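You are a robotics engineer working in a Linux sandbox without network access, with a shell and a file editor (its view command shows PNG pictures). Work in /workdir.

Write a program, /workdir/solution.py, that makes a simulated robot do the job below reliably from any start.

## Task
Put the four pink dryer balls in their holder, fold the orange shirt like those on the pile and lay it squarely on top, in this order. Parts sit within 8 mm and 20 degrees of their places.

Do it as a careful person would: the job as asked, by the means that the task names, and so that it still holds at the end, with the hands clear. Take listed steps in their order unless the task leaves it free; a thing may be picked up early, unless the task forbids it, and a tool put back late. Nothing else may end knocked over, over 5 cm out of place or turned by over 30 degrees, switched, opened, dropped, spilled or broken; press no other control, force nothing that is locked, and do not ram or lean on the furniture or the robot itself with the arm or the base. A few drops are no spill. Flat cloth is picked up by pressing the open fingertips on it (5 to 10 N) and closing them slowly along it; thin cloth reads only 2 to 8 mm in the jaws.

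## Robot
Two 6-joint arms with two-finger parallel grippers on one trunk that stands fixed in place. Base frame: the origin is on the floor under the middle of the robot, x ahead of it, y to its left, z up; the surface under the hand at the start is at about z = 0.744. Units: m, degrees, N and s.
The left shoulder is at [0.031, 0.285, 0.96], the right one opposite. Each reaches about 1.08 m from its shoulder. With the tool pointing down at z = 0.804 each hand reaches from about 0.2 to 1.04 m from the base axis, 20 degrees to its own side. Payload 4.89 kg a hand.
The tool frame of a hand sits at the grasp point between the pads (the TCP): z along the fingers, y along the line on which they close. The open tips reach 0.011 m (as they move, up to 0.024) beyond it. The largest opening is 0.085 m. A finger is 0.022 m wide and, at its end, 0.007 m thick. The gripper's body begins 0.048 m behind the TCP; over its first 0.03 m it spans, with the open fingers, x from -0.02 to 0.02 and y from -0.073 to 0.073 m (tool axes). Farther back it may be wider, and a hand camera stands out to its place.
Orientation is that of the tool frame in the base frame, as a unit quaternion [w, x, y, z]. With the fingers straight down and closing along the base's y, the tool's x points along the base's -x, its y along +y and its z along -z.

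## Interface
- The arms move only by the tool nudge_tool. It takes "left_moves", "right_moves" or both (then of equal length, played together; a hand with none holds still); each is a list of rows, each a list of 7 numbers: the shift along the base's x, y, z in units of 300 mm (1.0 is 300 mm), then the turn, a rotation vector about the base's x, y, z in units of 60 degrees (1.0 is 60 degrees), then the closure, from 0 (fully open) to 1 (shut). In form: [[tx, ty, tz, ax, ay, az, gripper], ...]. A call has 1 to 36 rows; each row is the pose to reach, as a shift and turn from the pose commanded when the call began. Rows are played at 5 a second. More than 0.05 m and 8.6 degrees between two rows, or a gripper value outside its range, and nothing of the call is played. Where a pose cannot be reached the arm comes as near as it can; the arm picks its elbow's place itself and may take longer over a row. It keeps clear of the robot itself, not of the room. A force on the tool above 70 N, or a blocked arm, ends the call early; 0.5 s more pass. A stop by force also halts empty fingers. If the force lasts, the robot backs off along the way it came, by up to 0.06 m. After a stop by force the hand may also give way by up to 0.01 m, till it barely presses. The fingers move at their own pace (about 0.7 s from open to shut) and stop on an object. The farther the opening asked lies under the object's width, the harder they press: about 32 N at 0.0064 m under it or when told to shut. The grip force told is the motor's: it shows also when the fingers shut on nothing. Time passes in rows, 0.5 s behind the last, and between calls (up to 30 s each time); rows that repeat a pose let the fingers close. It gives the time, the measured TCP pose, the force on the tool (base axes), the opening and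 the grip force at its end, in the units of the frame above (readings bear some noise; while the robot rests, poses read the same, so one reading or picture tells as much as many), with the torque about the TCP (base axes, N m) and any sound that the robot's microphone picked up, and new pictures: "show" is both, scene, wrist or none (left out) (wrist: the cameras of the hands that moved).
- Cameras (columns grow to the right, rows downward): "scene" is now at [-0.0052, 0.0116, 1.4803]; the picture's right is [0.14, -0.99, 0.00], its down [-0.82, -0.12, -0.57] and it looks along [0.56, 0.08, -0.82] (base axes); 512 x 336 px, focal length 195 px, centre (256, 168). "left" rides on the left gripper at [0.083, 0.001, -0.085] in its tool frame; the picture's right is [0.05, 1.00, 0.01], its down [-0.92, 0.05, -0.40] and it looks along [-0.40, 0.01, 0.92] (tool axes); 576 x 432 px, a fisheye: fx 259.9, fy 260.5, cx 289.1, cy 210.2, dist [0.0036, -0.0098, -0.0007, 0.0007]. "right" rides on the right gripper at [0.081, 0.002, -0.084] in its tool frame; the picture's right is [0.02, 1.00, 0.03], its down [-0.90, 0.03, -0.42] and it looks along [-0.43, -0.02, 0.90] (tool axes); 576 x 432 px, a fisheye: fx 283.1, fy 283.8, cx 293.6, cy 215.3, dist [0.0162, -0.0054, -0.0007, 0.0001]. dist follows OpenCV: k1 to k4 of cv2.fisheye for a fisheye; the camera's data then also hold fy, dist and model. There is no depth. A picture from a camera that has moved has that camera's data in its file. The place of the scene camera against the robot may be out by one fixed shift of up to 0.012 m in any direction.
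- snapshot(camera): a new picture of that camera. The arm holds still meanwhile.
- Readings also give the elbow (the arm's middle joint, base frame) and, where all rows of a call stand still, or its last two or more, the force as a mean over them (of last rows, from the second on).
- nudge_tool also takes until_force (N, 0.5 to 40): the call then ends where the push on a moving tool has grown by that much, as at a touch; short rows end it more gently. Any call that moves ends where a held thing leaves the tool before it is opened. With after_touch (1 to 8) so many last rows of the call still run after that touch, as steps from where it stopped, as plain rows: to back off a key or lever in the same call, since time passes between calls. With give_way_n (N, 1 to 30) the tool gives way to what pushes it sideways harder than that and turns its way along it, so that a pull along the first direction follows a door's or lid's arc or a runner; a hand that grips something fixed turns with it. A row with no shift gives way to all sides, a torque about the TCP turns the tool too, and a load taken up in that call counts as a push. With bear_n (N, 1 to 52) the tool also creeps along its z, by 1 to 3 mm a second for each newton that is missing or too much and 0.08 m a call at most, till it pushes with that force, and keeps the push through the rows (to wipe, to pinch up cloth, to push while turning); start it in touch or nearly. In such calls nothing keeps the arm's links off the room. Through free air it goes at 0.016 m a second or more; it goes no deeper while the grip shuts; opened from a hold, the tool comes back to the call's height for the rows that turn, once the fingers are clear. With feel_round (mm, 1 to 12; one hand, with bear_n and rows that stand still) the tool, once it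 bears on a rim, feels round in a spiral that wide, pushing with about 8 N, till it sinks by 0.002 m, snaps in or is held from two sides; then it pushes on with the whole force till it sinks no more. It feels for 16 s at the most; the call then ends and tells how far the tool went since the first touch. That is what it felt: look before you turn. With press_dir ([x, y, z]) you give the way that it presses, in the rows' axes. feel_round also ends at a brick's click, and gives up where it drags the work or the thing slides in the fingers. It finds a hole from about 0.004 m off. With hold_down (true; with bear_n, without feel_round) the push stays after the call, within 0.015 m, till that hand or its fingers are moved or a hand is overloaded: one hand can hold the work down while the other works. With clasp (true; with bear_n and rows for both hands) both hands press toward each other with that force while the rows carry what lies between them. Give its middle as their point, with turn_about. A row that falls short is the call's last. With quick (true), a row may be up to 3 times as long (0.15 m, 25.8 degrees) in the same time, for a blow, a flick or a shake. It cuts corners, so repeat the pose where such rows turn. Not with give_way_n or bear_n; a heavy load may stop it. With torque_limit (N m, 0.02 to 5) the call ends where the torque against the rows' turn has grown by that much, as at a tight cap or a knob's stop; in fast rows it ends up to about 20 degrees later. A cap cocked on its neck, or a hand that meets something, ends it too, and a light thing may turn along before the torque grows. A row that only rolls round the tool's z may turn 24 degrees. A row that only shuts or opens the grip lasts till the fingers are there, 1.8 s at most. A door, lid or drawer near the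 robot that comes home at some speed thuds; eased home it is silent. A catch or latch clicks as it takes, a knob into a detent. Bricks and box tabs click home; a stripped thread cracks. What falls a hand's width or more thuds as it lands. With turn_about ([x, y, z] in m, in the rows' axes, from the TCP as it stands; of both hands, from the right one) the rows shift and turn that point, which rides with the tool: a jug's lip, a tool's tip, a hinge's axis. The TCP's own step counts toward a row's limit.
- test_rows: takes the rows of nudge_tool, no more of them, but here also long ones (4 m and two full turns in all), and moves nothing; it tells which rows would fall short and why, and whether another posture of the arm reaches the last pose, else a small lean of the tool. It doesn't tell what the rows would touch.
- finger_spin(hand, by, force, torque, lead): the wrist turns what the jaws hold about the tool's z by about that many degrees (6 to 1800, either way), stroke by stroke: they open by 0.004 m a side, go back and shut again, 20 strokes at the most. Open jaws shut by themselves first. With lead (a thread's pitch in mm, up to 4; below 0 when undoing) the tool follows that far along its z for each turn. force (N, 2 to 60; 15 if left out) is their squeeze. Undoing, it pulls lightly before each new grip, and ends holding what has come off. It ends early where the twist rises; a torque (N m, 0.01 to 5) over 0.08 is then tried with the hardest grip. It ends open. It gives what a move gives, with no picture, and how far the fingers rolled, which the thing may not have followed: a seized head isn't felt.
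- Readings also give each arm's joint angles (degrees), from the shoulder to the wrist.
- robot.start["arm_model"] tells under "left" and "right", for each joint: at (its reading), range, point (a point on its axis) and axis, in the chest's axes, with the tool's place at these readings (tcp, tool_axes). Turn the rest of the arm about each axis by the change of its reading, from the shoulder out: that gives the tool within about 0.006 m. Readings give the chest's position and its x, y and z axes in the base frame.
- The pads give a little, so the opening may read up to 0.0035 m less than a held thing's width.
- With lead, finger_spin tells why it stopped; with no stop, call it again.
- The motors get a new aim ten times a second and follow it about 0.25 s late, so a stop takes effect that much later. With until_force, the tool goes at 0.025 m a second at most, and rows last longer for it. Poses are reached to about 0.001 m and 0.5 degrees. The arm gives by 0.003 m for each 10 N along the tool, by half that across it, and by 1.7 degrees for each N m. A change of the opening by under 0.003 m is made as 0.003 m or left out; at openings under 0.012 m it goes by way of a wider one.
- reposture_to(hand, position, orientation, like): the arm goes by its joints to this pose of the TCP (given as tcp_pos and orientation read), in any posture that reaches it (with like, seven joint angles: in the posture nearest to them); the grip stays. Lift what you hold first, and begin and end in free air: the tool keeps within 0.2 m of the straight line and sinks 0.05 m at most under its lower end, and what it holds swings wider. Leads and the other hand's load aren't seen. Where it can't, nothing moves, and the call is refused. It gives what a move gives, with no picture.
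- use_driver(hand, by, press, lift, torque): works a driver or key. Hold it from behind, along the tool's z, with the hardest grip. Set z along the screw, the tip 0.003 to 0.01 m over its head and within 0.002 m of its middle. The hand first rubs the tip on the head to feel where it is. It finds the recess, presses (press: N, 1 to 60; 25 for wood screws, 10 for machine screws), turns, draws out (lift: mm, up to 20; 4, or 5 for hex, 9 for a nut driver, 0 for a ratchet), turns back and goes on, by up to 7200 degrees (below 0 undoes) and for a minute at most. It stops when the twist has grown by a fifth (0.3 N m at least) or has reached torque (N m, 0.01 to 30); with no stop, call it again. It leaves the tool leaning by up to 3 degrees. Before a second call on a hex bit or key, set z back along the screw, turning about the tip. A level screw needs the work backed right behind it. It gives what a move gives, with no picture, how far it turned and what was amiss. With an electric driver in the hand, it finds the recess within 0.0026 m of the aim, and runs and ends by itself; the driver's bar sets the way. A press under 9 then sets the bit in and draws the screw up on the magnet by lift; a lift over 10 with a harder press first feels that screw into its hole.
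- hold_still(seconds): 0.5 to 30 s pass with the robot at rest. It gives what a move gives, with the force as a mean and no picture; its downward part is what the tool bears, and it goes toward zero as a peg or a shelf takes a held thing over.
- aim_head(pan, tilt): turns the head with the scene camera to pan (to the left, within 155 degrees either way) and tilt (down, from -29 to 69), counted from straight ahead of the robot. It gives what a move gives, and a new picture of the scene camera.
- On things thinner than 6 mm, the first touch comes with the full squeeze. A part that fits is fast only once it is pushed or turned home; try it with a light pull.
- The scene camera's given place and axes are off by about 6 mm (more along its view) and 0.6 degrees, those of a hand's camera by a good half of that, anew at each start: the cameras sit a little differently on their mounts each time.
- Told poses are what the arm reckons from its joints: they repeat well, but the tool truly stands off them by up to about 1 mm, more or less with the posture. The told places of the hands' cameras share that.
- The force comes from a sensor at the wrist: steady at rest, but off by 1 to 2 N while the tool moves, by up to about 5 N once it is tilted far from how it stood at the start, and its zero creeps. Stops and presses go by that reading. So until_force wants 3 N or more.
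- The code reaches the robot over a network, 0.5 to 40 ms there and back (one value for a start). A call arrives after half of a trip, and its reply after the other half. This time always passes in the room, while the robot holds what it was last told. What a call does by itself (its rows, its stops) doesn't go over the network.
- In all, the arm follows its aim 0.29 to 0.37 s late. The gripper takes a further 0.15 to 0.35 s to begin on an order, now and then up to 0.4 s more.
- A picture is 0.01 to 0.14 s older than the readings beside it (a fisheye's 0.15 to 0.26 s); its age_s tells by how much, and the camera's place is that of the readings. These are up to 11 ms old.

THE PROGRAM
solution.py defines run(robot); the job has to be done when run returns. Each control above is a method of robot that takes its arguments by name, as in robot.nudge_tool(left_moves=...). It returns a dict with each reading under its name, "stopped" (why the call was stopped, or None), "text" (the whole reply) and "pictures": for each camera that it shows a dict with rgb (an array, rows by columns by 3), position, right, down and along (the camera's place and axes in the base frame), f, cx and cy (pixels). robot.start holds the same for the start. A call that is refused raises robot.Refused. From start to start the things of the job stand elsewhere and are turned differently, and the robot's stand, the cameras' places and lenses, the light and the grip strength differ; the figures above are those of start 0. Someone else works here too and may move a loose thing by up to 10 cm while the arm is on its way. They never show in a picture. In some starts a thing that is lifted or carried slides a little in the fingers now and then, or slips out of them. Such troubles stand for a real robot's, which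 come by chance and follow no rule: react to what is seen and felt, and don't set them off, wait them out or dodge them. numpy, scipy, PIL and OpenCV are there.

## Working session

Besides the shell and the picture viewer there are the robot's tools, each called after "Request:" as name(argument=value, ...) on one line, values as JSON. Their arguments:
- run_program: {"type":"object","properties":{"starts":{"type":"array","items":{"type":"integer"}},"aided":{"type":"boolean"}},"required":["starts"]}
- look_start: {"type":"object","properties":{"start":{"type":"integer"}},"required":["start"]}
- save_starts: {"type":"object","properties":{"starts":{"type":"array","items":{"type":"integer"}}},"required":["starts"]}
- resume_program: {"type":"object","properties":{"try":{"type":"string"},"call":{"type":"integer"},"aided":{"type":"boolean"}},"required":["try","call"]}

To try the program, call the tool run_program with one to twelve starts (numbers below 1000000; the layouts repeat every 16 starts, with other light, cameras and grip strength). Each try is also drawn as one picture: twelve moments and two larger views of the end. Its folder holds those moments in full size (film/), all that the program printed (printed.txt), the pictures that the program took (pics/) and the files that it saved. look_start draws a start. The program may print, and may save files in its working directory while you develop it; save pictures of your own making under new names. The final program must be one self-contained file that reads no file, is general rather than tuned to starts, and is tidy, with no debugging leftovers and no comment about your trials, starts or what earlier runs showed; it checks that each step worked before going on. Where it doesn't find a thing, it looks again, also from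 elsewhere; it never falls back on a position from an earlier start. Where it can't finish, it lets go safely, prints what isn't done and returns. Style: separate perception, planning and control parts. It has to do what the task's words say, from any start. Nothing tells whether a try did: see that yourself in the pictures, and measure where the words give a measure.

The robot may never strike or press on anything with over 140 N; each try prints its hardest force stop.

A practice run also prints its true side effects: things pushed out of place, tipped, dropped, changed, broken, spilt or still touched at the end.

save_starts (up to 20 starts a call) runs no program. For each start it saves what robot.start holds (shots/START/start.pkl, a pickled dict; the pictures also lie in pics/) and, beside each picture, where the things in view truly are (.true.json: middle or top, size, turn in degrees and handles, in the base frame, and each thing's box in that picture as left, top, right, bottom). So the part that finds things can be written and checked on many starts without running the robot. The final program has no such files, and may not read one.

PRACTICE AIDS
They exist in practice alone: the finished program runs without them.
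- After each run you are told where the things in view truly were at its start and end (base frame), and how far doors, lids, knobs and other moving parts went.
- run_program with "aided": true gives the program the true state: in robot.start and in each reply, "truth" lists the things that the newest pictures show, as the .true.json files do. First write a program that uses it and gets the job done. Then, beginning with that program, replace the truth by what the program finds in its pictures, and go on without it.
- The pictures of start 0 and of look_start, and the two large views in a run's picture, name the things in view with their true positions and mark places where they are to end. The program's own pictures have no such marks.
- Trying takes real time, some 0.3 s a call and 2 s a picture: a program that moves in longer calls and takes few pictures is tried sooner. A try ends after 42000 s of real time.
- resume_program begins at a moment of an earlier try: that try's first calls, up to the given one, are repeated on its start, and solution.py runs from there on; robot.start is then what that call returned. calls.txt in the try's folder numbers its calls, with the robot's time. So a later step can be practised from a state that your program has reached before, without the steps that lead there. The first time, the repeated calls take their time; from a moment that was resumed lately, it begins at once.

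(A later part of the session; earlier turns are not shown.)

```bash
rep(P,'# How the held edge of a hanging','''HalfFold = namedtuple("HalfFold", "grip rot path")


def plan_half_fold(hand, frame, u, start, end, z, ground):
    """A grip on a shoulder and the poses that turn it over, from v = `start` to v = `end`."""
    side = SIDE[hand]

    def middle_roll(camera_side):
        rot = edge_axes(frame.yaw - 90 * side, 48, camera_side) @ turn(UP, -90 * side)
        return posture(hand, at(frame.to_base([u, 0]), z + 0.15), rot).roll

    camera_side = min((1, -1), key=lambda option: abs(middle_roll(option)) - 10 * side * option)
    ahead = side_grip(hand, (u, end), frame, z + 0.02, ground).inward + 90 * side

    def pose(share, rise, angle, tilt, gap=0.0):
        grip = Grip(np.array([u, start + share * (end - start)]), share * ahead - 90 * side, camera_side)
        return grip_pose(hand, grip, frame, z + rise * (end - start), gap, ground, tilt,
                         roll=(-side * angle, middle_roll(camera_side) + side * (90 - angle)))

    steps = ((0.03, 0.14, 15, 40), (0.2, 0.34, 50, 44), (0.47, 0.45, 90, 48), (0.75, 0.4, 130, 48),
             (0.93, 0.21, 165, 48), (1.0, 0.085, 180, 48))
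    return HalfFold(Grip(np.array([u, start]), -90 * side, camera_side), pose(0, 0, 0, 36, 0.014).rot,
                    [pose(*step) for step in steps])


# How the held edge of a hanging''')
rep(P,'def collar_grip(','''def plan_carry(grips, packet, z, target, target_z, ground):
    """Poses that lift the packet till it hangs, take it over the target and lay it down there."""
    high = max(z, target_z) + 0.03
    count = int(distance(packet.centre, target.centre) / 0.018) + 6
    crossing = []
    for share in (1 - np.cos(np.linspace(0, np.pi, count))) / 2:
        box = Box(packet.centre + share * (target.centre - packet.centre), packet.size,
                  packet.yaw + share * wrap(target.yaw - packet.yaw))
        crossing.append(laying_poses(grips, box, high, ground, LAYING[:1])[0])
    rising = laying_poses(grips, packet, z, ground)[-2::-1] + crossing[:1]
    return rising, crossing[1:], laying_poses(grips, target, target_z, ground)


def collar_grip(''')
rep(P,"def laying_poses(grips, packet, z, ground):","def laying_poses(grips, packet, z, ground, steps=LAYING):")
rep(P,"for back, rise, droop in LAYING:","for back, rise, droop in steps:")
rep('lay.py',"9:10}","9:10,6:-71,12:-4}")
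E
python3 build.py; cat > t6.py <<'E'
import time,cv2; from lay import *
ims=[]
def ang(p): return round(np.degrees(np.arcsin(abs(p.rot[2,1]))))
for s,sc in layouts().items():
    t0=time.time(); T=sc.table; G=plan_fold_frame(T,sc.room); C=plan_cuff_frame(T,sc.room); t1=time.time()-t0
    pk_=Box(G.to_base([0,.107]),np.array([.176,.18]),G.yaw); F=Frame(pk_.centre,G.yaw)
    hf={h:plan_half_fold(h,G,SIDE[h]*.065,-.137,.157,sc.z,sc.ground) for h in HANDS}
    gr={h:side_grip(h,(SIDE[h]*.052,.05),F,sc.z,sc.ground) for h in HANDS}
    tg=sc.pile._replace(size=pk_.size); c=laying_cost(gr,tg,sc.z+.072,sc.ground)
    def rpt(gr,a,b,z):
        P=sum(plan_carry(gr,a,sc.z,b,z,sc.ground),[]); return f"strain {max(strain(h,p,sc.ground) for q in P for h,p in q.items()):.3f} jump {max(np.linalg.norm(turn_between(a[h].rot,b[h].rot)) for a,b in zip(P[2:-4],P[3:-3]) for h in a):.0f} end {[ang(p) for p in P[-1].values()]}"
    txt=f"{s} G{G.origin.round(2)} {G.yaw:.0f} hem{[round(distance(ARM_BASE[h][:2],G.to_base([SIDE[h]*.11,.185])),2) for h in HANDS]} hf{[(int(hf[h].grip.camera_side*SIDE[h]),round(float(max(strain(h,p,sc.ground) for p in hf[h].path)),3)) for h in HANDS]} in{[int(g.inward) for g in gr.values()]} c={c:.2f} "
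    so=None
    if c>.33:
        so=plan_stopover(T,sc.room,sc.ground,pk_,tg,gr,'right'); txt+=f'stop{so.centre.round(2)} {so.yaw:.0f} '+rpt(gr,pk_,so,sc.z)+' | '+rpt({'right':collar_grip('right',so,.05,tg)},so,tg,sc.z+.072)
    else: txt+=rpt(gr,pk_,tg,sc.z+.072)
    print(txt,f't={t1:.1f}/{time.time()-t0:.1f}')
    im=np.full((270,410,3),255,np.uint8); px=lambda P:np.round(np.stack([205-P[...,1]*220,265-P[...,0]*220],-1)).astype(np.int32)
    poly=lambda P,c:cv2.polylines(im,[px(np.array(P))],True,c,1,cv2.LINE_AA)
    box=lambda b:Frame(b.centre,b.yaw).to_base(mirrored([(.5,-.5),(.5,.5),(.1,.4)])*b.size[::-1])
    poly([T.corner,T.corner+.72*T.inward,T.corner+.72*T.inward+1.38*T.rightward,T.corner+1.38*T.rightward],(0,0,0)); poly(box(sc.pile),(0,150,0)); poly(box(sc.holder),(0,150,150))
    poly(G.to_base(mirrored([NECK_POINT,(.14,-.13),(.395,-.045),(.395,.005),ARMPIT,HEM_CORNER])),(255,100,0)); poly(C.to_base(mirrored([(.39,0),ARMPIT,HEM_CORNER])),(200,200,200))
    if so: poly(box(so),(255,0,0))
    for h in HANDS: cv2.circle(im,tuple(px(ARM_BASE[h]).tolist()),8,(0,0,255),1)
    ims.append(label(im,str(s)))
grid(ims,4)
E
python3 t6.py
```

```text
0 G[0.68 0.16] -24 hem[0.86, 0.84] hf[(-1, 0.0), (1, 0.0)] in[-90, 90] c=0.29 strain 0.000 jump 30 end [45, 60] t=0.7/1.4
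1 G[ 0.66 -0.41] 19 hem[1.0, 0.82] hf[(1, 0.0), (-1, 0.0)] in[-90, 90] c=3.48 stop[ 0.58 -0.35] -23 strain 0.000 jump 15 end [52, 52] | strain 0.000 jump 2 end [60] t=0.7/1.0
2 G[0.69 0.12] -20 hem[0.88, 0.85] hf[(-1, 0.0), (1, 0.0)] in[-90, 90] c=0.13 strain 0.000 jump 20 end [60, 60] t=0.8/0.9
3 G[0.64 0.27] -31 hem[0.81, 0.85] hf[(-1, 0.0), (1, 0.0)] in[-90, 30] c=0.25 strain 0.000 jump 35 end [49, 52] t=0.7/1.3
4 G[0.75 0.19] 3 hem[0.88, 1.02] hf[(-1, 0.0), (1, 0.0)] in[-90, 70] c=0.97 stop[ 0.66 -0.07] -27 strain 0.000 jump 6 end [52, 52] | strain 0.000 jump 2 end [60] t=0.8/1.0
5 G[0.81 0.13] -9 hem[0.97, 1.0] hf[(-1, 0.0), (1, 0.0)] in[-70, 80] c=0.13 strain 0.000 jump 10 end [60, 60] t=0.8/1.0
6 G[0.66 0.2 ] -30 hem[0.84, 0.83] hf[(-1, 0.0), (1, 0.0)] in[-90, 90] c=2.72 stop[0.39 0.01] -71 strain 0.000 jump 5 end [52, 55] | strain 0.000 jump 0 end [60] t=0.8/1.3
7 G[0.65 0.18] -32 hem[0.84, 0.8] hf[(-1, 0.0), (1, 0.0)] in[-90, 50] c=0.92 stop[ 0.48 -0.05] -64 strain 0.000 jump 10 end [52, 52] | strain 0.000 jump 1 end [60] t=0.7/1.3
8 G[0.67 0.  ] 1 hem[0.85, 0.86] hf[(1, 0.0), (1, 0.0)] in[-90, 90] c=0.13 strain 0.000 jump 20 end [60, 60] t=0.7/0.8
9 G[0.77 0.08] -8 hem[0.95, 0.95] hf[(-1, 0.0), (1, 0.0)] in[-80, 90] c=0.13 strain 0.000 jump 19 end [60, 60] t=0.8/0.9
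10 G[0.69 0.15] -26 hem[0.88, 0.84] hf[(-1, 0.0), (1, 0.0)] in[-90, 90] c=0.13 strain 0.000 jump 24 end [60, 60] t=0.8/0.9
11 G[0.74 0.11] -4 hem[0.9, 0.95] hf[(-1, 0.0), (1, 0.0)] in[-90, 90] c=0.13 strain 0.000 jump 19 end [60, 60] t=0.8/0.9
12 G[0.74 0.21] 4 hem[0.87, 1.02] hf[(-1, 0.0), (1, 0.0)] in[-90, 70] c=0.25 strain 0.000 jump 5 end [49, 60] t=0.8/1.0
13 G[0.67 0.05] -10 hem[0.86, 0.84] hf[(-1, 0.0), (1, 0.0)] in[-90, 90] c=0.13 strain 0.000 jump 18 end [60, 60] t=0.8/0.9
14 G[0.77 0.17] -30 hem[0.96, 0.91] hf[(-1, 0.0), (1, 0.0)] in[-70, 40] c=0.22 strain 0.000 jump 21 end [51, 60] t=0.8/1.3
15 G[0.77 0.35] -40 hem[0.92, 0.96] hf[(-1, 0.0), (1, 0.0)] in[-60, 40] c=0.13 strain 0.000 jump 27 end [60, 60] t=0.8/1.3
```

View /workdir/pics/m.png

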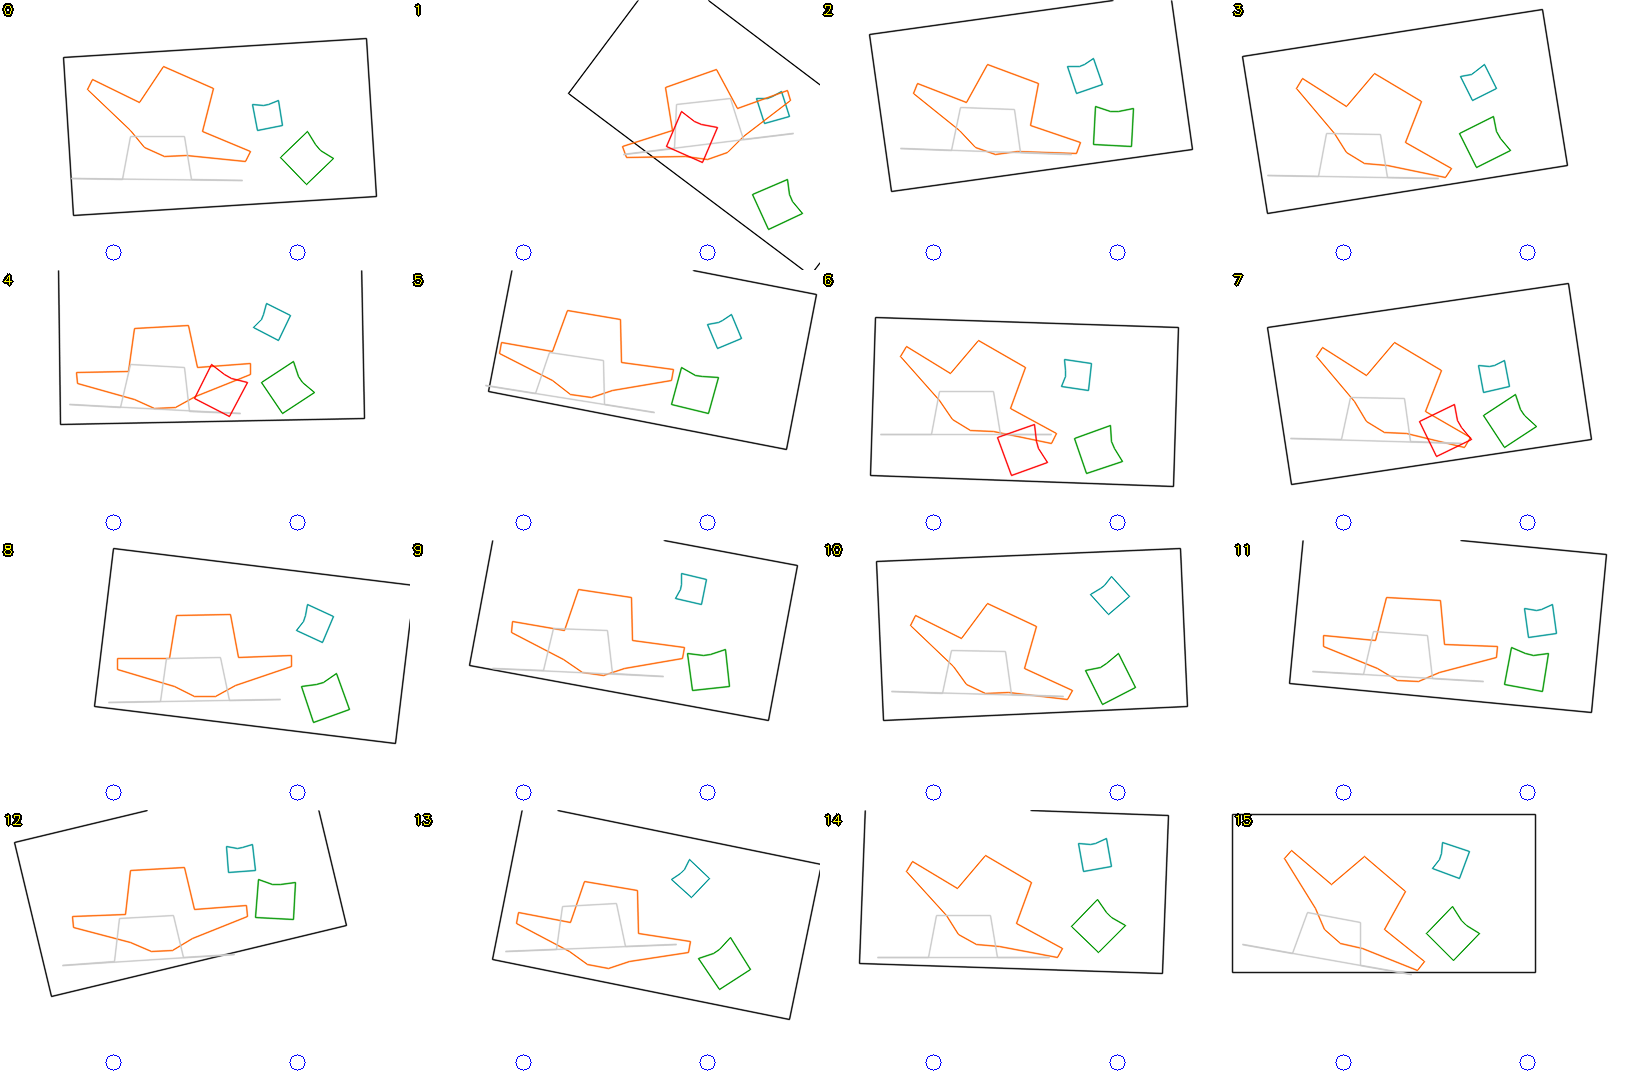

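```bash
cd /workdir/dev && wc -l src/*.py && cat src/00_head.py src/10_percept.py
```

```text
  130 src/00_head.py
  237 src/10_percept.py
  174 src/12_percept_shirt.py
  110 src/20_plan.py
  271 src/22_plan_shirt.py
  140 src/30_control.py
  275 src/40_job.py
  364 src/45_shirt.py
   25 src/50_run.py
 1726 total
"""Put four dryer balls in their holder, then unfold, fold and stack a toddler shirt.

The file has five parts: geometry, perception, planning, control and the job itself.
Lengths are in metres, angles in degrees, places in the robot's base frame.
"""
import re
from collections import namedtuple

import cv2
import numpy as np
from scipy.ndimage import map_coordinates
from scipy.optimize import least_squares
from scipy.spatial.transform import Rotation

HANDS = ("left", "right")
SIDE = {"left": 1.0, "right": -1.0}
OTHER = {"left": "right", "right": "left"}
NOMINAL_TABLE_Z = 0.744
FULL_GAP = 0.085
FINGER_WIDTH = 0.022
FINGER_THICKNESS = 0.007
UP = np.array([0.0, 0.0, 1.0])


class Stuck(Exception):
    """A step of the job cannot be completed."""


class Setback(Stuck):
    """A step with the shirt went wrong in a way that a new attempt can mend."""


# ======================================================================================
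# Geometry
# ======================================================================================

Pose = namedtuple("Pose", "pos rot gap", defaults=(None, None, None))
Box = namedtuple("Box", "centre size yaw")


def unit(vector):
    vector = np.asarray(vector, float)
    return vector / (np.linalg.norm(vector) + 1e-12)


def distance(a, b):
    return float(np.linalg.norm(np.asarray(a, float) - b))


def heading(yaw):
    return np.array([np.cos(np.radians(yaw)), np.sin(np.radians(yaw))])


def yaw_of(vector):
    return float(np.degrees(np.arctan2(vector[1], vector[0])))


def wrap(angle, period=360.0):
    return (angle + period / 2) % period - period / 2


def left_of(vector):
    return np.array([-vector[1], vector[0]])


def mirrored(half):
    """A symmetric outline from the corners of its one half."""
    half = np.array(half, float)
    return np.vstack([half, half[::-1] * [-1, 1]])


def along(corners, step):
    """Evenly spread places on the line through some corners."""
    corners = np.asarray(corners, float)
    return np.vstack([np.linspace(a, b, int(distance(a, b) / step) + 1, endpoint=False)
                      for a, b in zip(corners, corners[1:])] + [corners[-1:]])


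def at(point, z):
    return np.array([point[0], point[1], z], float)


def turn(axis, angle):
    return cv2.Rodrigues(unit(axis) * np.radians(angle))[0]


def turn_between(start, end):
    """Rotation vector, in degrees and base axes, that takes one orientation to another."""
    return Rotation.from_matrix(end @ start.T).as_rotvec(degrees=True)


def tool_axes(yaw, lean=0.0, roll=0.0):
    """Fingers down and closing across `yaw`, the camera on the side away from `yaw`.

    `lean` swings the fingertips toward `yaw`, `roll` swings them to the left of it.
    """
    return (turn(UP, yaw) @ turn([1, 0, 0], roll) @ turn([0, 1, 0], -lean)
            @ np.diag([-1.0, 1.0, -1.0]))


class Frame(namedtuple("Frame", "origin yaw scale", defaults=(1.0,))):
    """Level axes: u runs to the left of `yaw`, v along it."""

    @property
    def axes(self):
        return np.array([left_of(heading(self.yaw)), heading(self.yaw)])

    def to_base(self, points):
        return self.origin + self.scale * np.asarray(points, float) @ self.axes

    def to_local(self, places):
        return (np.asarray(places, float)[..., :2] - self.origin) @ self.axes.T / self.scale


def box_distance(box, places):
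    """Distance of places from a box's footprint, negative inside."""
    beyond = np.abs(Frame(box.centre, box.yaw).to_local(places))[..., ::-1] - box.size / 2
    return np.linalg.norm(np.maximum(beyond, 0), axis=-1) + np.minimum(beyond.max(-1), 0)


def edge_middle(box, end):
    """The middle of the edge that a box's yaw points to (end 1) or away from (end -1)."""
    return box.centre + end * box.size[0] / 2 * heading(box.yaw)


def tip_reach(gap):
    """How far the fingertips stand beyond the TCP; they swing forward as they close."""
    return float(np.sqrt(0.057 ** 2 - (gap / 2 - 0.005) ** 2)) - 0.0325


# ======================================================================================
# Perception
# ======================================================================================

# hue from, hue to, least saturation, least value
COLOURS = {
    "pink": (295, 356, 0.33, 0.10),
    "teal": (150, 200, 0.42, 0.05),
    "orange": (0, 48, 0.42, 0.07),
    "green": (70, 150, 0.25, 0.08),
}
BALL_RADIUS = 0.025
HOLDER_HEIGHT = 0.026
PILE_HEIGHT = 0.072


class Grid:
    """A square, level raster of the table: columns run along x and rows along y."""

    def __init__(self, centre, half, cell):
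        self.cell = cell
        self.count = int(round(2 * half / cell))
        self.origin = np.asarray(centre[:2], float) - half

    def places(self):
        steps = np.arange(self.count)
        return self.to_base(np.stack(np.meshgrid(steps, steps), -1))

    def to_base(self, cells):
        return self.origin + np.asarray(cells, float) * self.cell

    def to_cells(self, places):
        return (np.asarray(places, float) - self.origin) / self.cell

    def sample(self, image, places):
        cells = np.clip(np.round(self.to_cells(places)).astype(int), 0, self.count - 1)
        return image[cells[..., 1], cells[..., 0]]

    def disc(self, diameter):
        size = int(diameter / self.cell) | 1
        return cv2.getStructuringElement(cv2.MORPH_ELLIPSE, (size, size))


class View:
    """One picture with its camera model."""

    def __init__(self, picture):
        self.rgb = np.ascontiguousarray(picture["rgb"], np.uint8)
        self.pos = np.array(picture["position"], float)
        self.axes = np.array([picture["right"], picture["down"], picture["along"]], float)
        self.focal = np.array([picture["f"], picture.get("fy", picture["f"])], float)
        self.middle = np.array([picture["cx"], picture["cy"]], float)
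        self.fisheye = picture.get("model") == "fisheye"
        self.dist = np.array(picture["dist"], float) if self.fisheye else None
        self.hsv = cv2.cvtColor(self._balanced(), cv2.COLOR_RGB2HSV)

    def _balanced(self):
        """The picture with its colour cast removed; pale, bright surfaces count as white."""
        image = cv2.GaussianBlur(self.rgb, (0, 0), 0.7).astype(np.float32) / 255
        pixels = image[::4, ::4].reshape(-1, 3)
        top = pixels.max(1)
        pale = pixels[(top > 0.5 * np.percentile(top, 95)) & (pixels.min(1) > 0.58 * top)]
        if len(pale) > 200:
            cast = np.median(pale / pale.mean(1, keepdims=True), axis=0)
            image = image / cast.astype(np.float32)
        return image

    def _bend(self, angle):
        k, square = self.dist, angle * angle
        return angle * (1 + square * (k[0] + square * (k[1] + square * (k[2] + square * k[3]))))

    def project(self, points):
        local = (np.asarray(points, float) - self.pos) @ self.axes.T
        if self.fisheye:
            radius = np.hypot(local[..., 0], local[..., 1]) + 1e-12
            scale = self._bend(np.minimum(np.arctan2(radius, local[..., 2]), 1.6)) / radius
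        else:
            scale = 1 / np.maximum(local[..., 2], 1e-3)
        return local[..., :2] * scale[..., None] * self.focal + self.middle

    def rays(self, pixels):
        plane = (np.asarray(pixels, float) - self.middle) / self.focal
        radius = np.linalg.norm(plane, axis=-1) + 1e-12
        angle = radius if self.fisheye else np.arctan(radius)
        if self.fisheye:
            for _ in range(6):
                angle = angle + radius - self._bend(angle)
        across = plane * (np.sin(angle) / radius)[..., None]
        return np.concatenate([across, np.cos(angle)[..., None]], -1) @ self.axes

    def colour(self, name):
        low, high, saturation, value = COLOURS[name]
        hue, sat, val = cv2.split(self.hsv)
        found = (hue >= low) & (hue <= high) & (sat >= saturation) & (val >= value)
        if name == "orange":
            found |= (self.rgb[..., 0] > 248) & (hue > 15) & (hue < 66) & (sat > 0.22)
        return found.astype(np.float32)

    def from_above(self, image, grid, z):
        """`image` as it falls on the level plane at height z."""
        places = grid.places()
        pixels = self.project(np.dstack([places, np.full(places.shape[:2], z)]))
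        return cv2.remap(image, pixels.astype(np.float32), None, cv2.INTER_LINEAR)


def outlines(mask):
    """Outer outlines of a mask's blobs, the largest first."""
    found, _ = cv2.findContours(mask.astype(np.uint8), cv2.RETR_EXTERNAL, cv2.CHAIN_APPROX_NONE)
    return sorted(found, key=cv2.contourArea, reverse=True)


def find_balls(view, grid, table_z):
    """Middles of the pink balls."""
    mask = view.from_above(view.colour("pink"), grid, table_z + BALL_RADIUS)
    disc = grid.disc(1.7 * BALL_RADIUS).astype(np.float32)
    filled = cv2.filter2D(mask, -1, disc / disc.sum())
    score = cv2.GaussianBlur(filled, (0, 0), 0.005 / grid.cell)
    places, balls = grid.places(), []
    while score.max() > 0.45 and len(balls) < 8:
        peak = places[np.unravel_index(score.argmax(), score.shape)]
        away = np.linalg.norm(places - peak, axis=-1)
        weight = mask * (away < 1.15 * BALL_RADIUS)
        balls.append((places * weight[..., None]).sum((0, 1)) / weight.sum())
        score[away < 1.6 * BALL_RADIUS] = 0
    return balls


def find_block(view, grid, silhouette, levels, sides):
    """Footprint of an upright, square block: what its silhouette covers on all `levels`."""
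    silhouette = cv2.medianBlur(silhouette, 3)
    footprint = np.ones((grid.count, grid.count), np.uint8)
    for z in levels:
        mask = (view.from_above(silhouette, grid, z) > 0.5).astype(np.uint8)
        mask = cv2.morphologyEx(mask, cv2.MORPH_CLOSE, grid.disc(0.012))
        hulls = np.zeros_like(mask)
        for outline in outlines(mask)[:6]:
            cv2.fillConvexPoly(hulls, cv2.convexHull(outline), 1)
        footprint &= hulls
    for outline in outlines(footprint):
        centre, size, yaw = cv2.minAreaRect(outline)
        full = cv2.contourArea(outline) > 0.8 * size[0] * size[1]
        size = (np.array(size) + 0.5) * grid.cell
        if full and sides[0] < size.min() and size.max() < min(sides[1], 1.25 * size.min()):
            return Box(grid.to_base(centre), size, yaw)
    return None


def find_holder(view, grid, table_z):
    """The teal holder; the deep shade round balls in its cells belongs to it."""
    teal = view.colour("teal")
    _, labels = cv2.connectedComponents(((view.hsv[..., 2] < 0.16) & (teal == 0)).astype(np.uint8))
    fingers = np.isin(labels, np.append(labels[-1], 0))
    shade = cv2.dilate(cv2.medianBlur(teal, 3), np.ones((25, 25))) * ~fingers
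    return find_block(view, grid, np.maximum(teal, shade), (table_z + 0.002, table_z + HOLDER_HEIGHT),
                      (0.095, 0.16))


def find_pile(view, grid, table_z):
    """The top shirt of the pile."""
    levels = (table_z + PILE_HEIGHT - 0.016, table_z + PILE_HEIGHT - 0.004)
    return find_block(view, grid, view.colour("green"), levels, (0.14, 0.24))


class Table:
    """The table's top: a corner at its near left, its height and the way it is turned."""

    LENGTH = 1.38
    DEPTH = 0.72

    def __init__(self, corner, yaw, z):
        self.corner, self.yaw, self.z = corner, yaw, z
        self.inward = heading(yaw)
        self.rightward = -left_of(self.inward)

    def depth_of(self, places):
        return (np.asarray(places)[..., :2] - self.corner) @ self.inward

    def margin(self, places):
        """How far places lie inside the top's edges."""
        deep = self.depth_of(places)
        along = (np.asarray(places)[..., :2] - self.corner) @ self.rightward
        return np.minimum(np.minimum(deep, self.DEPTH - deep), np.minimum(along, self.LENGTH - along))


def find_table(views, table_z, things):
    """The near and left edges: the strongest dark-to-bright lines outside the things on it."""
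    grid = Grid(np.mean(things, axis=0), 1.1, 0.004)
    slopes = np.zeros((grid.count, grid.count, 2), np.float32)
    for view in views:
        plain = view.from_above(view.rgb.min(2).astype(np.float32), grid, table_z)
        light = cv2.GaussianBlur(np.log(plain + 25), (0, 0), 1.0)
        slope = np.dstack([cv2.Sobel(light, cv2.CV_32F, 1, 0), cv2.Sobel(light, cv2.CV_32F, 0, 1)])
        slopes += slope / np.maximum(np.linalg.norm(slope, axis=-1, keepdims=True), 1.2)

    def strongest(anchor, inward, offsets, span):
        places = anchor + offsets[:, None, None] * inward + span[None, :, None] * left_of(inward)
        slope = grid.sample(slopes, places)
        score = np.maximum(slope @ inward - 3 * np.abs(slope @ left_of(inward)), 0).mean(1)
        return score.max(), anchor + offsets[score.argmax()] * inward

    middle, near = np.mean(things, axis=0), []
    for yaw in np.arange(-45, 45.1, 0.5):
        first = ((things - middle) @ heading(yaw)).min()
        near.append((*strongest(middle, heading(yaw), first - np.arange(0.02, 0.4, 0.004),
                                np.arange(-0.5, 0.7, 0.015)), yaw))
    near_score, on_near, yaw = max(near, key=lambda line: line[0])
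    rightward = -left_of(heading(yaw))
    first = ((things - middle) @ rightward).min()
    left_score, corner = strongest(on_near, rightward, first - np.arange(0.1, 0.65, 0.004),
                                   np.arange(0.02, 0.6, 0.01))
    return Table(corner, yaw, table_z) if min(near_score, left_score) > 0.15 else None


def find_heap(view, grid, table_z):
    """Middle of the orange shirt, however it lies."""
    bright = view.colour("orange") * (view.hsv[..., 1] > 0.58) * (view.hsv[..., 2] > 0.3)
    mask = (view.from_above(bright, grid, table_z + 0.03) > 0.5).astype(np.uint8)
    mask = cv2.morphologyEx(mask, cv2.MORPH_CLOSE, grid.disc(0.02))
    mask = cv2.morphologyEx(mask, cv2.MORPH_OPEN, grid.disc(0.06))
    pale = view.from_above((view.hsv[..., 1] < 0.3).astype(np.float32), grid, table_z + 0.03)
    for outline in outlines(mask):
        blob = cv2.drawContours(np.zeros_like(mask), [outline], -1, 1, -1)
        around = cv2.dilate(blob, grid.disc(0.1)) > cv2.dilate(blob, grid.disc(0.04))
        if 0.01 < blob.sum() * grid.cell ** 2 < 0.2 and pale[around].mean() > 0.55:
            return grid.places()[blob > 0].mean(0)
    return None


def holder_in_place(view, holder, table_z):
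    """Whether the part of the holder that a close view shows lies where it is expected."""
    grid = Grid(holder.centre, 0.2, 0.002)
    seen = grid.places()[view.from_above(view.colour("teal"), grid, table_z + HOLDER_HEIGHT) > 0.5]
    foot = view.pos[:2] + (seen - view.pos[:2]) * (view.pos[2] - table_z) / (view.pos[2] - table_z - HOLDER_HEIGHT)
    outside = np.minimum(box_distance(holder, seen), box_distance(holder, foot))
    return len(seen) > 300 and np.mean(outside > 0.008) < 0.04
```

```bash
cd /workdir/dev && cat src/12_percept_shirt.py src/20_plan.py
```

```text
# The shirt's own axes: u runs across it from its middle, v from the armpits toward the hem.
NECK_POINT = np.array([0.048, -0.177])
CUFF = np.array([0.395, -0.02])
ARMPIT = np.array([0.157, 0.0])
MID_SLEEVE = 0.25
WAIST = np.array([0.135, 0.105])
HEM_CORNER = np.array([0.123, 0.195])


class Silhouette:
    """A shirt as it lies on the table, seen from above, with its outline at height z."""

    def __init__(self, view, table, centre, z, colour="orange"):
        self.view, self.table = view, table
        self.grid = grid = Grid(centre, 0.55, 0.002)
        cloth = view.from_above(view.colour(colour), grid, z) > 0.5
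        mask = (cloth & (table.margin(grid.places()) > 0.003)).astype(np.uint8)
        found = outlines(cv2.morphologyEx(mask, cv2.MORPH_OPEN, grid.disc(0.006)))
        self.mask = cv2.drawContours(np.zeros_like(mask), found[:1], -1, 1, -1)
        self.area = self.mask.sum() * grid.cell ** 2
        self.places = grid.places()[self.mask > 0]
        self.outline = grid.to_base(found[0][:, 0]) if found else np.zeros((0, 2))
        inside = cv2.distanceTransform(self.mask, cv2.DIST_L2, 5)
        outside = cv2.distanceTransform(1 - self.mask, cv2.DIST_L2, 5)
        self.depths = (inside - outside - (self.mask - 0.5)) * grid.cell

    def depth(self, places):
        """How far places lie inside the outline."""
        cells = self.grid.to_cells(np.atleast_2d(places))
        return map_coordinates(self.depths, [cells[..., 1], cells[..., 0]], order=1, mode="nearest")

    def outermost(self, way, inset, near=None, radius=np.inf):
        """The place farthest along `way` of those that lie `inset` inside the outline."""
        places = self.places[self.depth(self.places) >= inset]
        merit = places @ unit(way)
        if near is not None:
            merit -= 10 * np.maximum(np.linalg.norm(places - near, axis=1) - radius, 0)
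        return places[merit > merit.max() - 0.002].mean(0)

    def fit(self, edges, frame):
        """Adjust `frame` till `edges` lie on the outline; also tells the share of them that does."""
        def misses(state):
            return np.append(self.depth(Frame(state[:2], *state[2:]).to_base(edges)), 0.06 * (state[3] - 1))

        found = least_squares(misses, [*frame.origin, frame.yaw, frame.scale], loss="cauchy",
                              f_scale=0.005, x_scale=[0.01, 0.01, 4.0, 0.05])
        return Frame(found.x[:2], wrap(found.x[2]), found.x[3]), np.mean(np.abs(found.fun) < 0.01)

    def rectangle(self, yaw):
        """The rectangle that follows most of the outline, its first side roughly along `yaw`."""
        frame = Frame(self.places.mean(0), yaw + wrap(cv2.minAreaRect(self.outline.astype(np.float32))[2] - yaw, 90))
        size = np.sqrt(12) * frame.to_local(self.places).std(0)[::-1]
        found = least_squares(lambda state: box_distance(Box(state[:2], state[2:4], state[4]), self.outline),
                              [*frame.origin, *size, frame.yaw], loss="soft_l1", f_scale=0.004,
                              x_scale=[0.01, 0.01, 0.01, 0.01, 4.0]).x
        return Box(found[:2], found[2:4] + self.grid.cell, found[4])

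    def span(self, frame, v_from, v_to):
        """How far the outline reaches to the left and to the right between two lines across it."""
        local = frame.to_local(self.outline)
        across = local[(local[:, 1] > v_from) & (local[:, 1] < v_to), 0]
        if not len(across):
            raise Setback("the shirt is not where it was laid")
        return {"left": across.max(), "right": across.min()}

    def far_end(self, anchor, among=True):
        """A place just inside the end that is farthest from `anchor`, and the way inward."""
        away = np.linalg.norm(self.places - anchor, axis=1) * among
        end = self.places[away.argmax()]
        near_end = np.linalg.norm(self.places - end, axis=1) < 0.08
        tip = self.places[near_end & (away > away.max() - 0.04)].mean(0)
        inner = self.places[np.linalg.norm(self.places - tip, axis=1) < 0.07].mean(0)
        return tip, yaw_of(inner - tip)


def find_hem(shape, yaw):
    """The shirt's axes, by a hem that lies roughly toward `yaw`; None if there is no such hem."""
    edges = along(mirrored([WAIST, HEM_CORNER]), 0.01)
    guesses = []
    for index in range(0, len(shape.outline) if shape.area > 0.02 else 0, 4):
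        facing = yaw_of(left_of(shape.outline[index] - shape.outline[index - 70]))
        if abs(wrap(facing - yaw)) < 50:
            guesses.append(Frame(shape.outline[index - 35] - HEM_CORNER[1] * heading(facing), facing))
    guesses.sort(key=lambda frame: np.minimum(np.abs(shape.depth(frame.to_base(edges))), 0.025).sum())
    fits = [shape.fit(edges, frame) for frame in guesses[:3]]
    fits = [(share, frame) for frame, share in fits if share > 0.75 and 0.85 < frame.scale < 1.12]
    return max(fits, key=lambda fit: fit[0])[1] if fits else None


def find_neck(shape, frame):
    """The middle between the collar's two points; None unless both stand out of the outline."""
    us, vs = np.arange(-0.11, 0.11, 0.002), np.arange(-0.1, -0.22, -0.0005)
    inside = shape.depth(frame.to_base(np.stack(np.meshgrid(us, vs), -1))) > 0
    top = vs[inside.cumprod(0).sum(0) - 1]
    prominence = (np.roll(top, 9) + np.roll(top, -9)) / 2 - top
    pairs = [(a, a + span) for span in range(38, 55) for a in range(9, len(us) - 9 - span)
             if abs(top[a] - top[a + span]) < 0.025 and 0.002 < top[a + span // 2] - top[[a, a + span]].mean() < 0.02]
    pair = list(max(pairs, key=lambda ends: prominence[list(ends)].min(), default=()))
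    if not pair or prominence[pair].min() < 0.003:
        return None
    return frame.to_base([us[pair].mean(), top[pair].mean()])


def find_body(shape, yaw):
    """The shirt's axes by hem and collar; None unless it lies out flat between them."""
    hem = find_hem(shape, yaw)
    top = hem and find_neck(shape, hem)
    if top is None:
        return None
    bottom = hem.to_base([0, HEM_CORNER[1]])
    scale = distance(top, bottom) / (HEM_CORNER[1] - NECK_POINT[1])
    frame = Frame(bottom + scale * HEM_CORNER[1] * unit(top - bottom), yaw_of(bottom - top), scale)
    return frame if scale > 0.93 and abs(wrap(frame.yaw - hem.yaw)) < 9 else None


def find_hem_corner(shape, frame, side, inset):
    return shape.outermost([side, 1] @ frame.axes, inset, frame.to_base(HEM_CORNER * [side, 1]), 0.06)


def find_cuff(shape, frame, side):
    """A place just inside the end of a sleeve, and the way inward from it."""
    return shape.far_end(frame.to_base([0, 0.1]), side * frame.to_local(shape.places)[:, 0] > 0.03)


def find_mid_sleeve(shape, frame, side, u):
    """The middle of a spread sleeve at a distance u from the shirt's middle; None if it isn't spread."""
    local = frame.to_local(shape.places) * [side, 1]
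    across = local[np.abs(local[:, 0] - u) < 0.004, 1]
    cuff = find_cuff(shape, frame, side)[0]
    reach, v = frame.to_local(cuff) * [side, 1]
    whole = reach > CUFF[0] - 0.065 or shape.table.margin(cuff) < 0.035
    if not (whole and abs(v - CUFF[1]) < 0.08 and len(across) and -0.09 < across.mean() < 0.025):
        return None
    return frame.to_base([side * u, across.mean()])


def find_collar(view, z, middle, yaw):
    """How clearly a front collar's dark U shows inside an edge that faces `yaw`, and where."""
    light = np.log(cv2.GaussianBlur(view.rgb.astype(np.float32).sum(2), (0, 0), 0.7) + 20)
    angles = np.radians(np.arange(-55, 56, 5))
    depths = np.array([0.04, 0.043, 0.046, 0.052, 0.055, 0.058])[:, None]
    arcs = np.dstack([(depths + 0.007) * np.sin(angles), -depths * np.cos(angles)])
    options = []
    for place in Frame(middle, yaw).to_base(Grid((0.0, -0.008), 0.024, 0.003).places().reshape(-1, 2)):
        places = Frame(place, yaw).to_base(arcs)
        pixels = view.project(np.dstack([places, np.full(places.shape[:2], z)]))
        rings = cv2.remap(light, pixels.astype(np.float32), None, cv2.INTER_LINEAR)
        options.append((np.percentile(rings[3:].mean(0) - rings[:3].mean(0), 30), place))
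    return max(options, key=lambda option: option[0])


def find_top_shirt(view, table, near):
    """The pile's top shirt in a view from above, its yaw toward its collar; None if it isn't clear."""
    shape = Silhouette(view, table, near, table.z + PILE_HEIGHT - 0.012, "green")
    if not 0.02 < shape.area < 0.05:
        return None
    box = shape.rectangle(0.0)
    turned = [Box(box.centre, np.roll(box.size, k), wrap(box.yaw + 90 * k)) for k in range(4)]
    contrasts = [find_collar(view, table.z + PILE_HEIGHT, edge_middle(box, 1), box.yaw)[0] for box in turned]
    second, first = np.sort(contrasts)[-2:]
    return turned[np.argmax(contrasts)] if first > second + 0.04 else None


def hanging_length(view, hand_pos):
    """How far the shirt hangs below a hand, judged on the upright plane through that hand."""
    across = at(left_of(unit(hand_pos[:2] - view.pos[:2])), 0)
    drops, sides = np.arange(0, 0.9, 0.004), np.arange(-0.16, 0.16, 0.004)
    pixels = view.project(hand_pos - drops[:, None, None] * UP + sides[None, :, None] * across)
    mask = cv2.remap(view.colour("orange"), pixels.astype(np.float32), None, cv2.INTER_LINEAR) > 0.5
    mask = cv2.morphologyEx(mask.astype(np.uint8), cv2.MORPH_OPEN, np.ones((4, 4)))
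    found = outlines(mask)
    return drops[found[0][:, 0, 1].max()] if found else 0.0


# ======================================================================================
# Planning
# ======================================================================================

ARM_BASE = {hand: np.array([0.06, 0.42 * SIDE[hand], 0.96]) for hand in HANDS}
UPPER_ARM, FOREARM, WRIST_OFFSET, WRIST_LINK, HAND_LENGTH = 0.425, 0.392, 0.134, 0.1, 0.242

Posture = namedtuple("Posture", "stretch pitch swing roll wrist knuckle")


def posture(hand, pos, rot):
    """Elbow-up solution of an arm: shoulder-to-wrist distance, wrist angles and wrist places."""
    knuckle = pos - HAND_LENGTH * rot[:, 2]
    offset = knuckle - ARM_BASE[hand]
    radius = max(np.hypot(offset[0], offset[1]), WRIST_OFFSET + 1e-6)
    ahead = at(heading(yaw_of(offset) + SIDE[hand] * np.degrees(np.arcsin(WRIST_OFFSET / radius))), 0)
    across = at(left_of(ahead), 0)
    forward, sideways, upward = rot[:, 2] @ ahead, rot[:, 2] @ across, rot[2, 2]
    link = unit(forward * UP - upward * ahead)
    wrist = knuckle - WRIST_LINK * link
    out, height = (wrist - ARM_BASE[hand]) @ ahead, wrist[2] - ARM_BASE[hand][2]
    stretch = np.hypot(out, height) * np.sign(out)
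    bend = (stretch ** 2 + FOREARM ** 2 - UPPER_ARM ** 2) / (2 * abs(stretch) * FOREARM + 1e-9)
    forearm = 90 - yaw_of((out, height)) + np.degrees(np.arccos(np.clip(bend, -1, 1)))
    return Posture(stretch, forearm + yaw_of((-upward, forward)),
                   np.degrees(np.arcsin(np.clip(sideways, -1, 1))),
                   yaw_of((-link @ rot[:, 0], link @ rot[:, 1])), wrist, knuckle)


def reaches(hand, pos, rot, spare=0.015):
    arm = posture(hand, pos, rot)
    return (0.17 < arm.stretch < UPPER_ARM + FOREARM - spare and arm.pitch < 265
            and abs(arm.swing) < 70 and abs(arm.roll) < 165)


def strain(hand, pose, ground):
    """Zero where an arm takes a pose freely; `ground(place, radius)` is the height of what lies below."""
    arm = posture(hand, pose.pos, pose.rot)
    beside = SIDE[hand] * WRIST_OFFSET * at(left_of(heading(outward_yaw(hand, arm.knuckle))), 0)
    on_hand = pose.pos + np.array([(0.088, 0, -0.09), (0, 0.068, -0.055), (0, -0.068, -0.055)]) @ pose.rot.T
    bulges = zip((arm.wrist, arm.wrist + beside, arm.knuckle, *on_hand), (0.085, 0.065, 0.07, 0.04, 0.006, 0.006))
    excess = [ground(point, radius) + radius - point[2] for point, radius in bulges]
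    excess += [arm.stretch + 0.015 - UPPER_ARM - FOREARM, 0.24 - arm.stretch, (arm.pitch - 260) / 500,
               (abs(arm.swing) - 66) / 500, (abs(arm.roll) - 165) / 500]
    return max(0.0, *excess)


def easiest(hand, poses, ground):
    """The first of some poses that the arm takes freely, or else the least strained one."""
    tried = []
    for pose in poses:
        tried.append((strain(hand, pose, ground), pose))
        if tried[-1][0] == 0:
            break
    return min(tried, key=lambda option: option[0])[1]


def outward_yaw(hand, place):
    """The way an arm points when its hand is over a place."""
    offset = np.asarray(place[:2]) - ARM_BASE[hand][:2]
    ratio = WRIST_OFFSET / max(np.linalg.norm(offset), 0.2)
    return yaw_of(offset) + SIDE[hand] * np.degrees(np.arcsin(ratio))


def viewpoint(hand, target, height, yaw=None, slant=0.12):
    """A pose that puts the hand's camera as nearly over `target` as the arm allows."""
    yaw = outward_yaw(hand, target) if yaw is None else yaw
    for back in np.arange(slant * height, 0.6, 0.02):
        angle = np.degrees(np.arctan2(back, height))
        for lean in np.arange(max(angle - 20, 0), angle + 1, 5):
            rot = tool_axes(yaw, lean)
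            pos = target + at(-back * heading(yaw), height) - rot @ [0.082, 0.0, -0.085]
            if reaches(hand, pos, rot):
                return Pose(pos, rot)
    return Pose(target + height * UP, tool_axes(yaw))


def holder_cells(holder):
    reach = (holder.size.mean() - 0.004) / 4 * np.sqrt(2)
    return [holder.centre + reach * heading(holder.yaw + 45 + 90 * k) for k in range(4)]


def best_orientation(hand, pos, cost_of_yaw, most_lean):
    """The cheapest orientation with level jaws that reaches `pos` and the air above it."""
    best, least = None, np.inf
    outward = outward_yaw(hand, pos)
    for yaw in outward + np.arange(-90, 91, 7.5):
        for lean in np.arange(0, most_lean + 1, 5):
            rot = tool_axes(yaw, lean)
            if reaches(hand, pos, rot) and reaches(hand, pos + 0.06 * UP, rot):
                cost = cost_of_yaw(yaw) + lean / 30 + abs(yaw - outward) / 150
                if cost < least:
                    best, least = rot, cost
                break
    return best


def plan_ball_grasp(hand, ball, room):
    """Orientation whose open fingers stay clear; `room` tells the free distance at places."""
    def crowding(yaw):
        spots = ball[:2] + np.outer([-0.065, -0.045, 0.045, 0.065], left_of(heading(yaw)))
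        return max(0.0, 0.035 - room(spots).min()) / 0.01
    return best_orientation(hand, ball, crowding, 30)


def plan_ball_release(hand, cell, holder):
    """Orientation that puts the fingers in a cell's corners, between its neighbours."""
    return best_orientation(hand, cell, lambda yaw: (wrap(yaw - holder.yaw - 45, 90) / 35) ** 2, 55)
```

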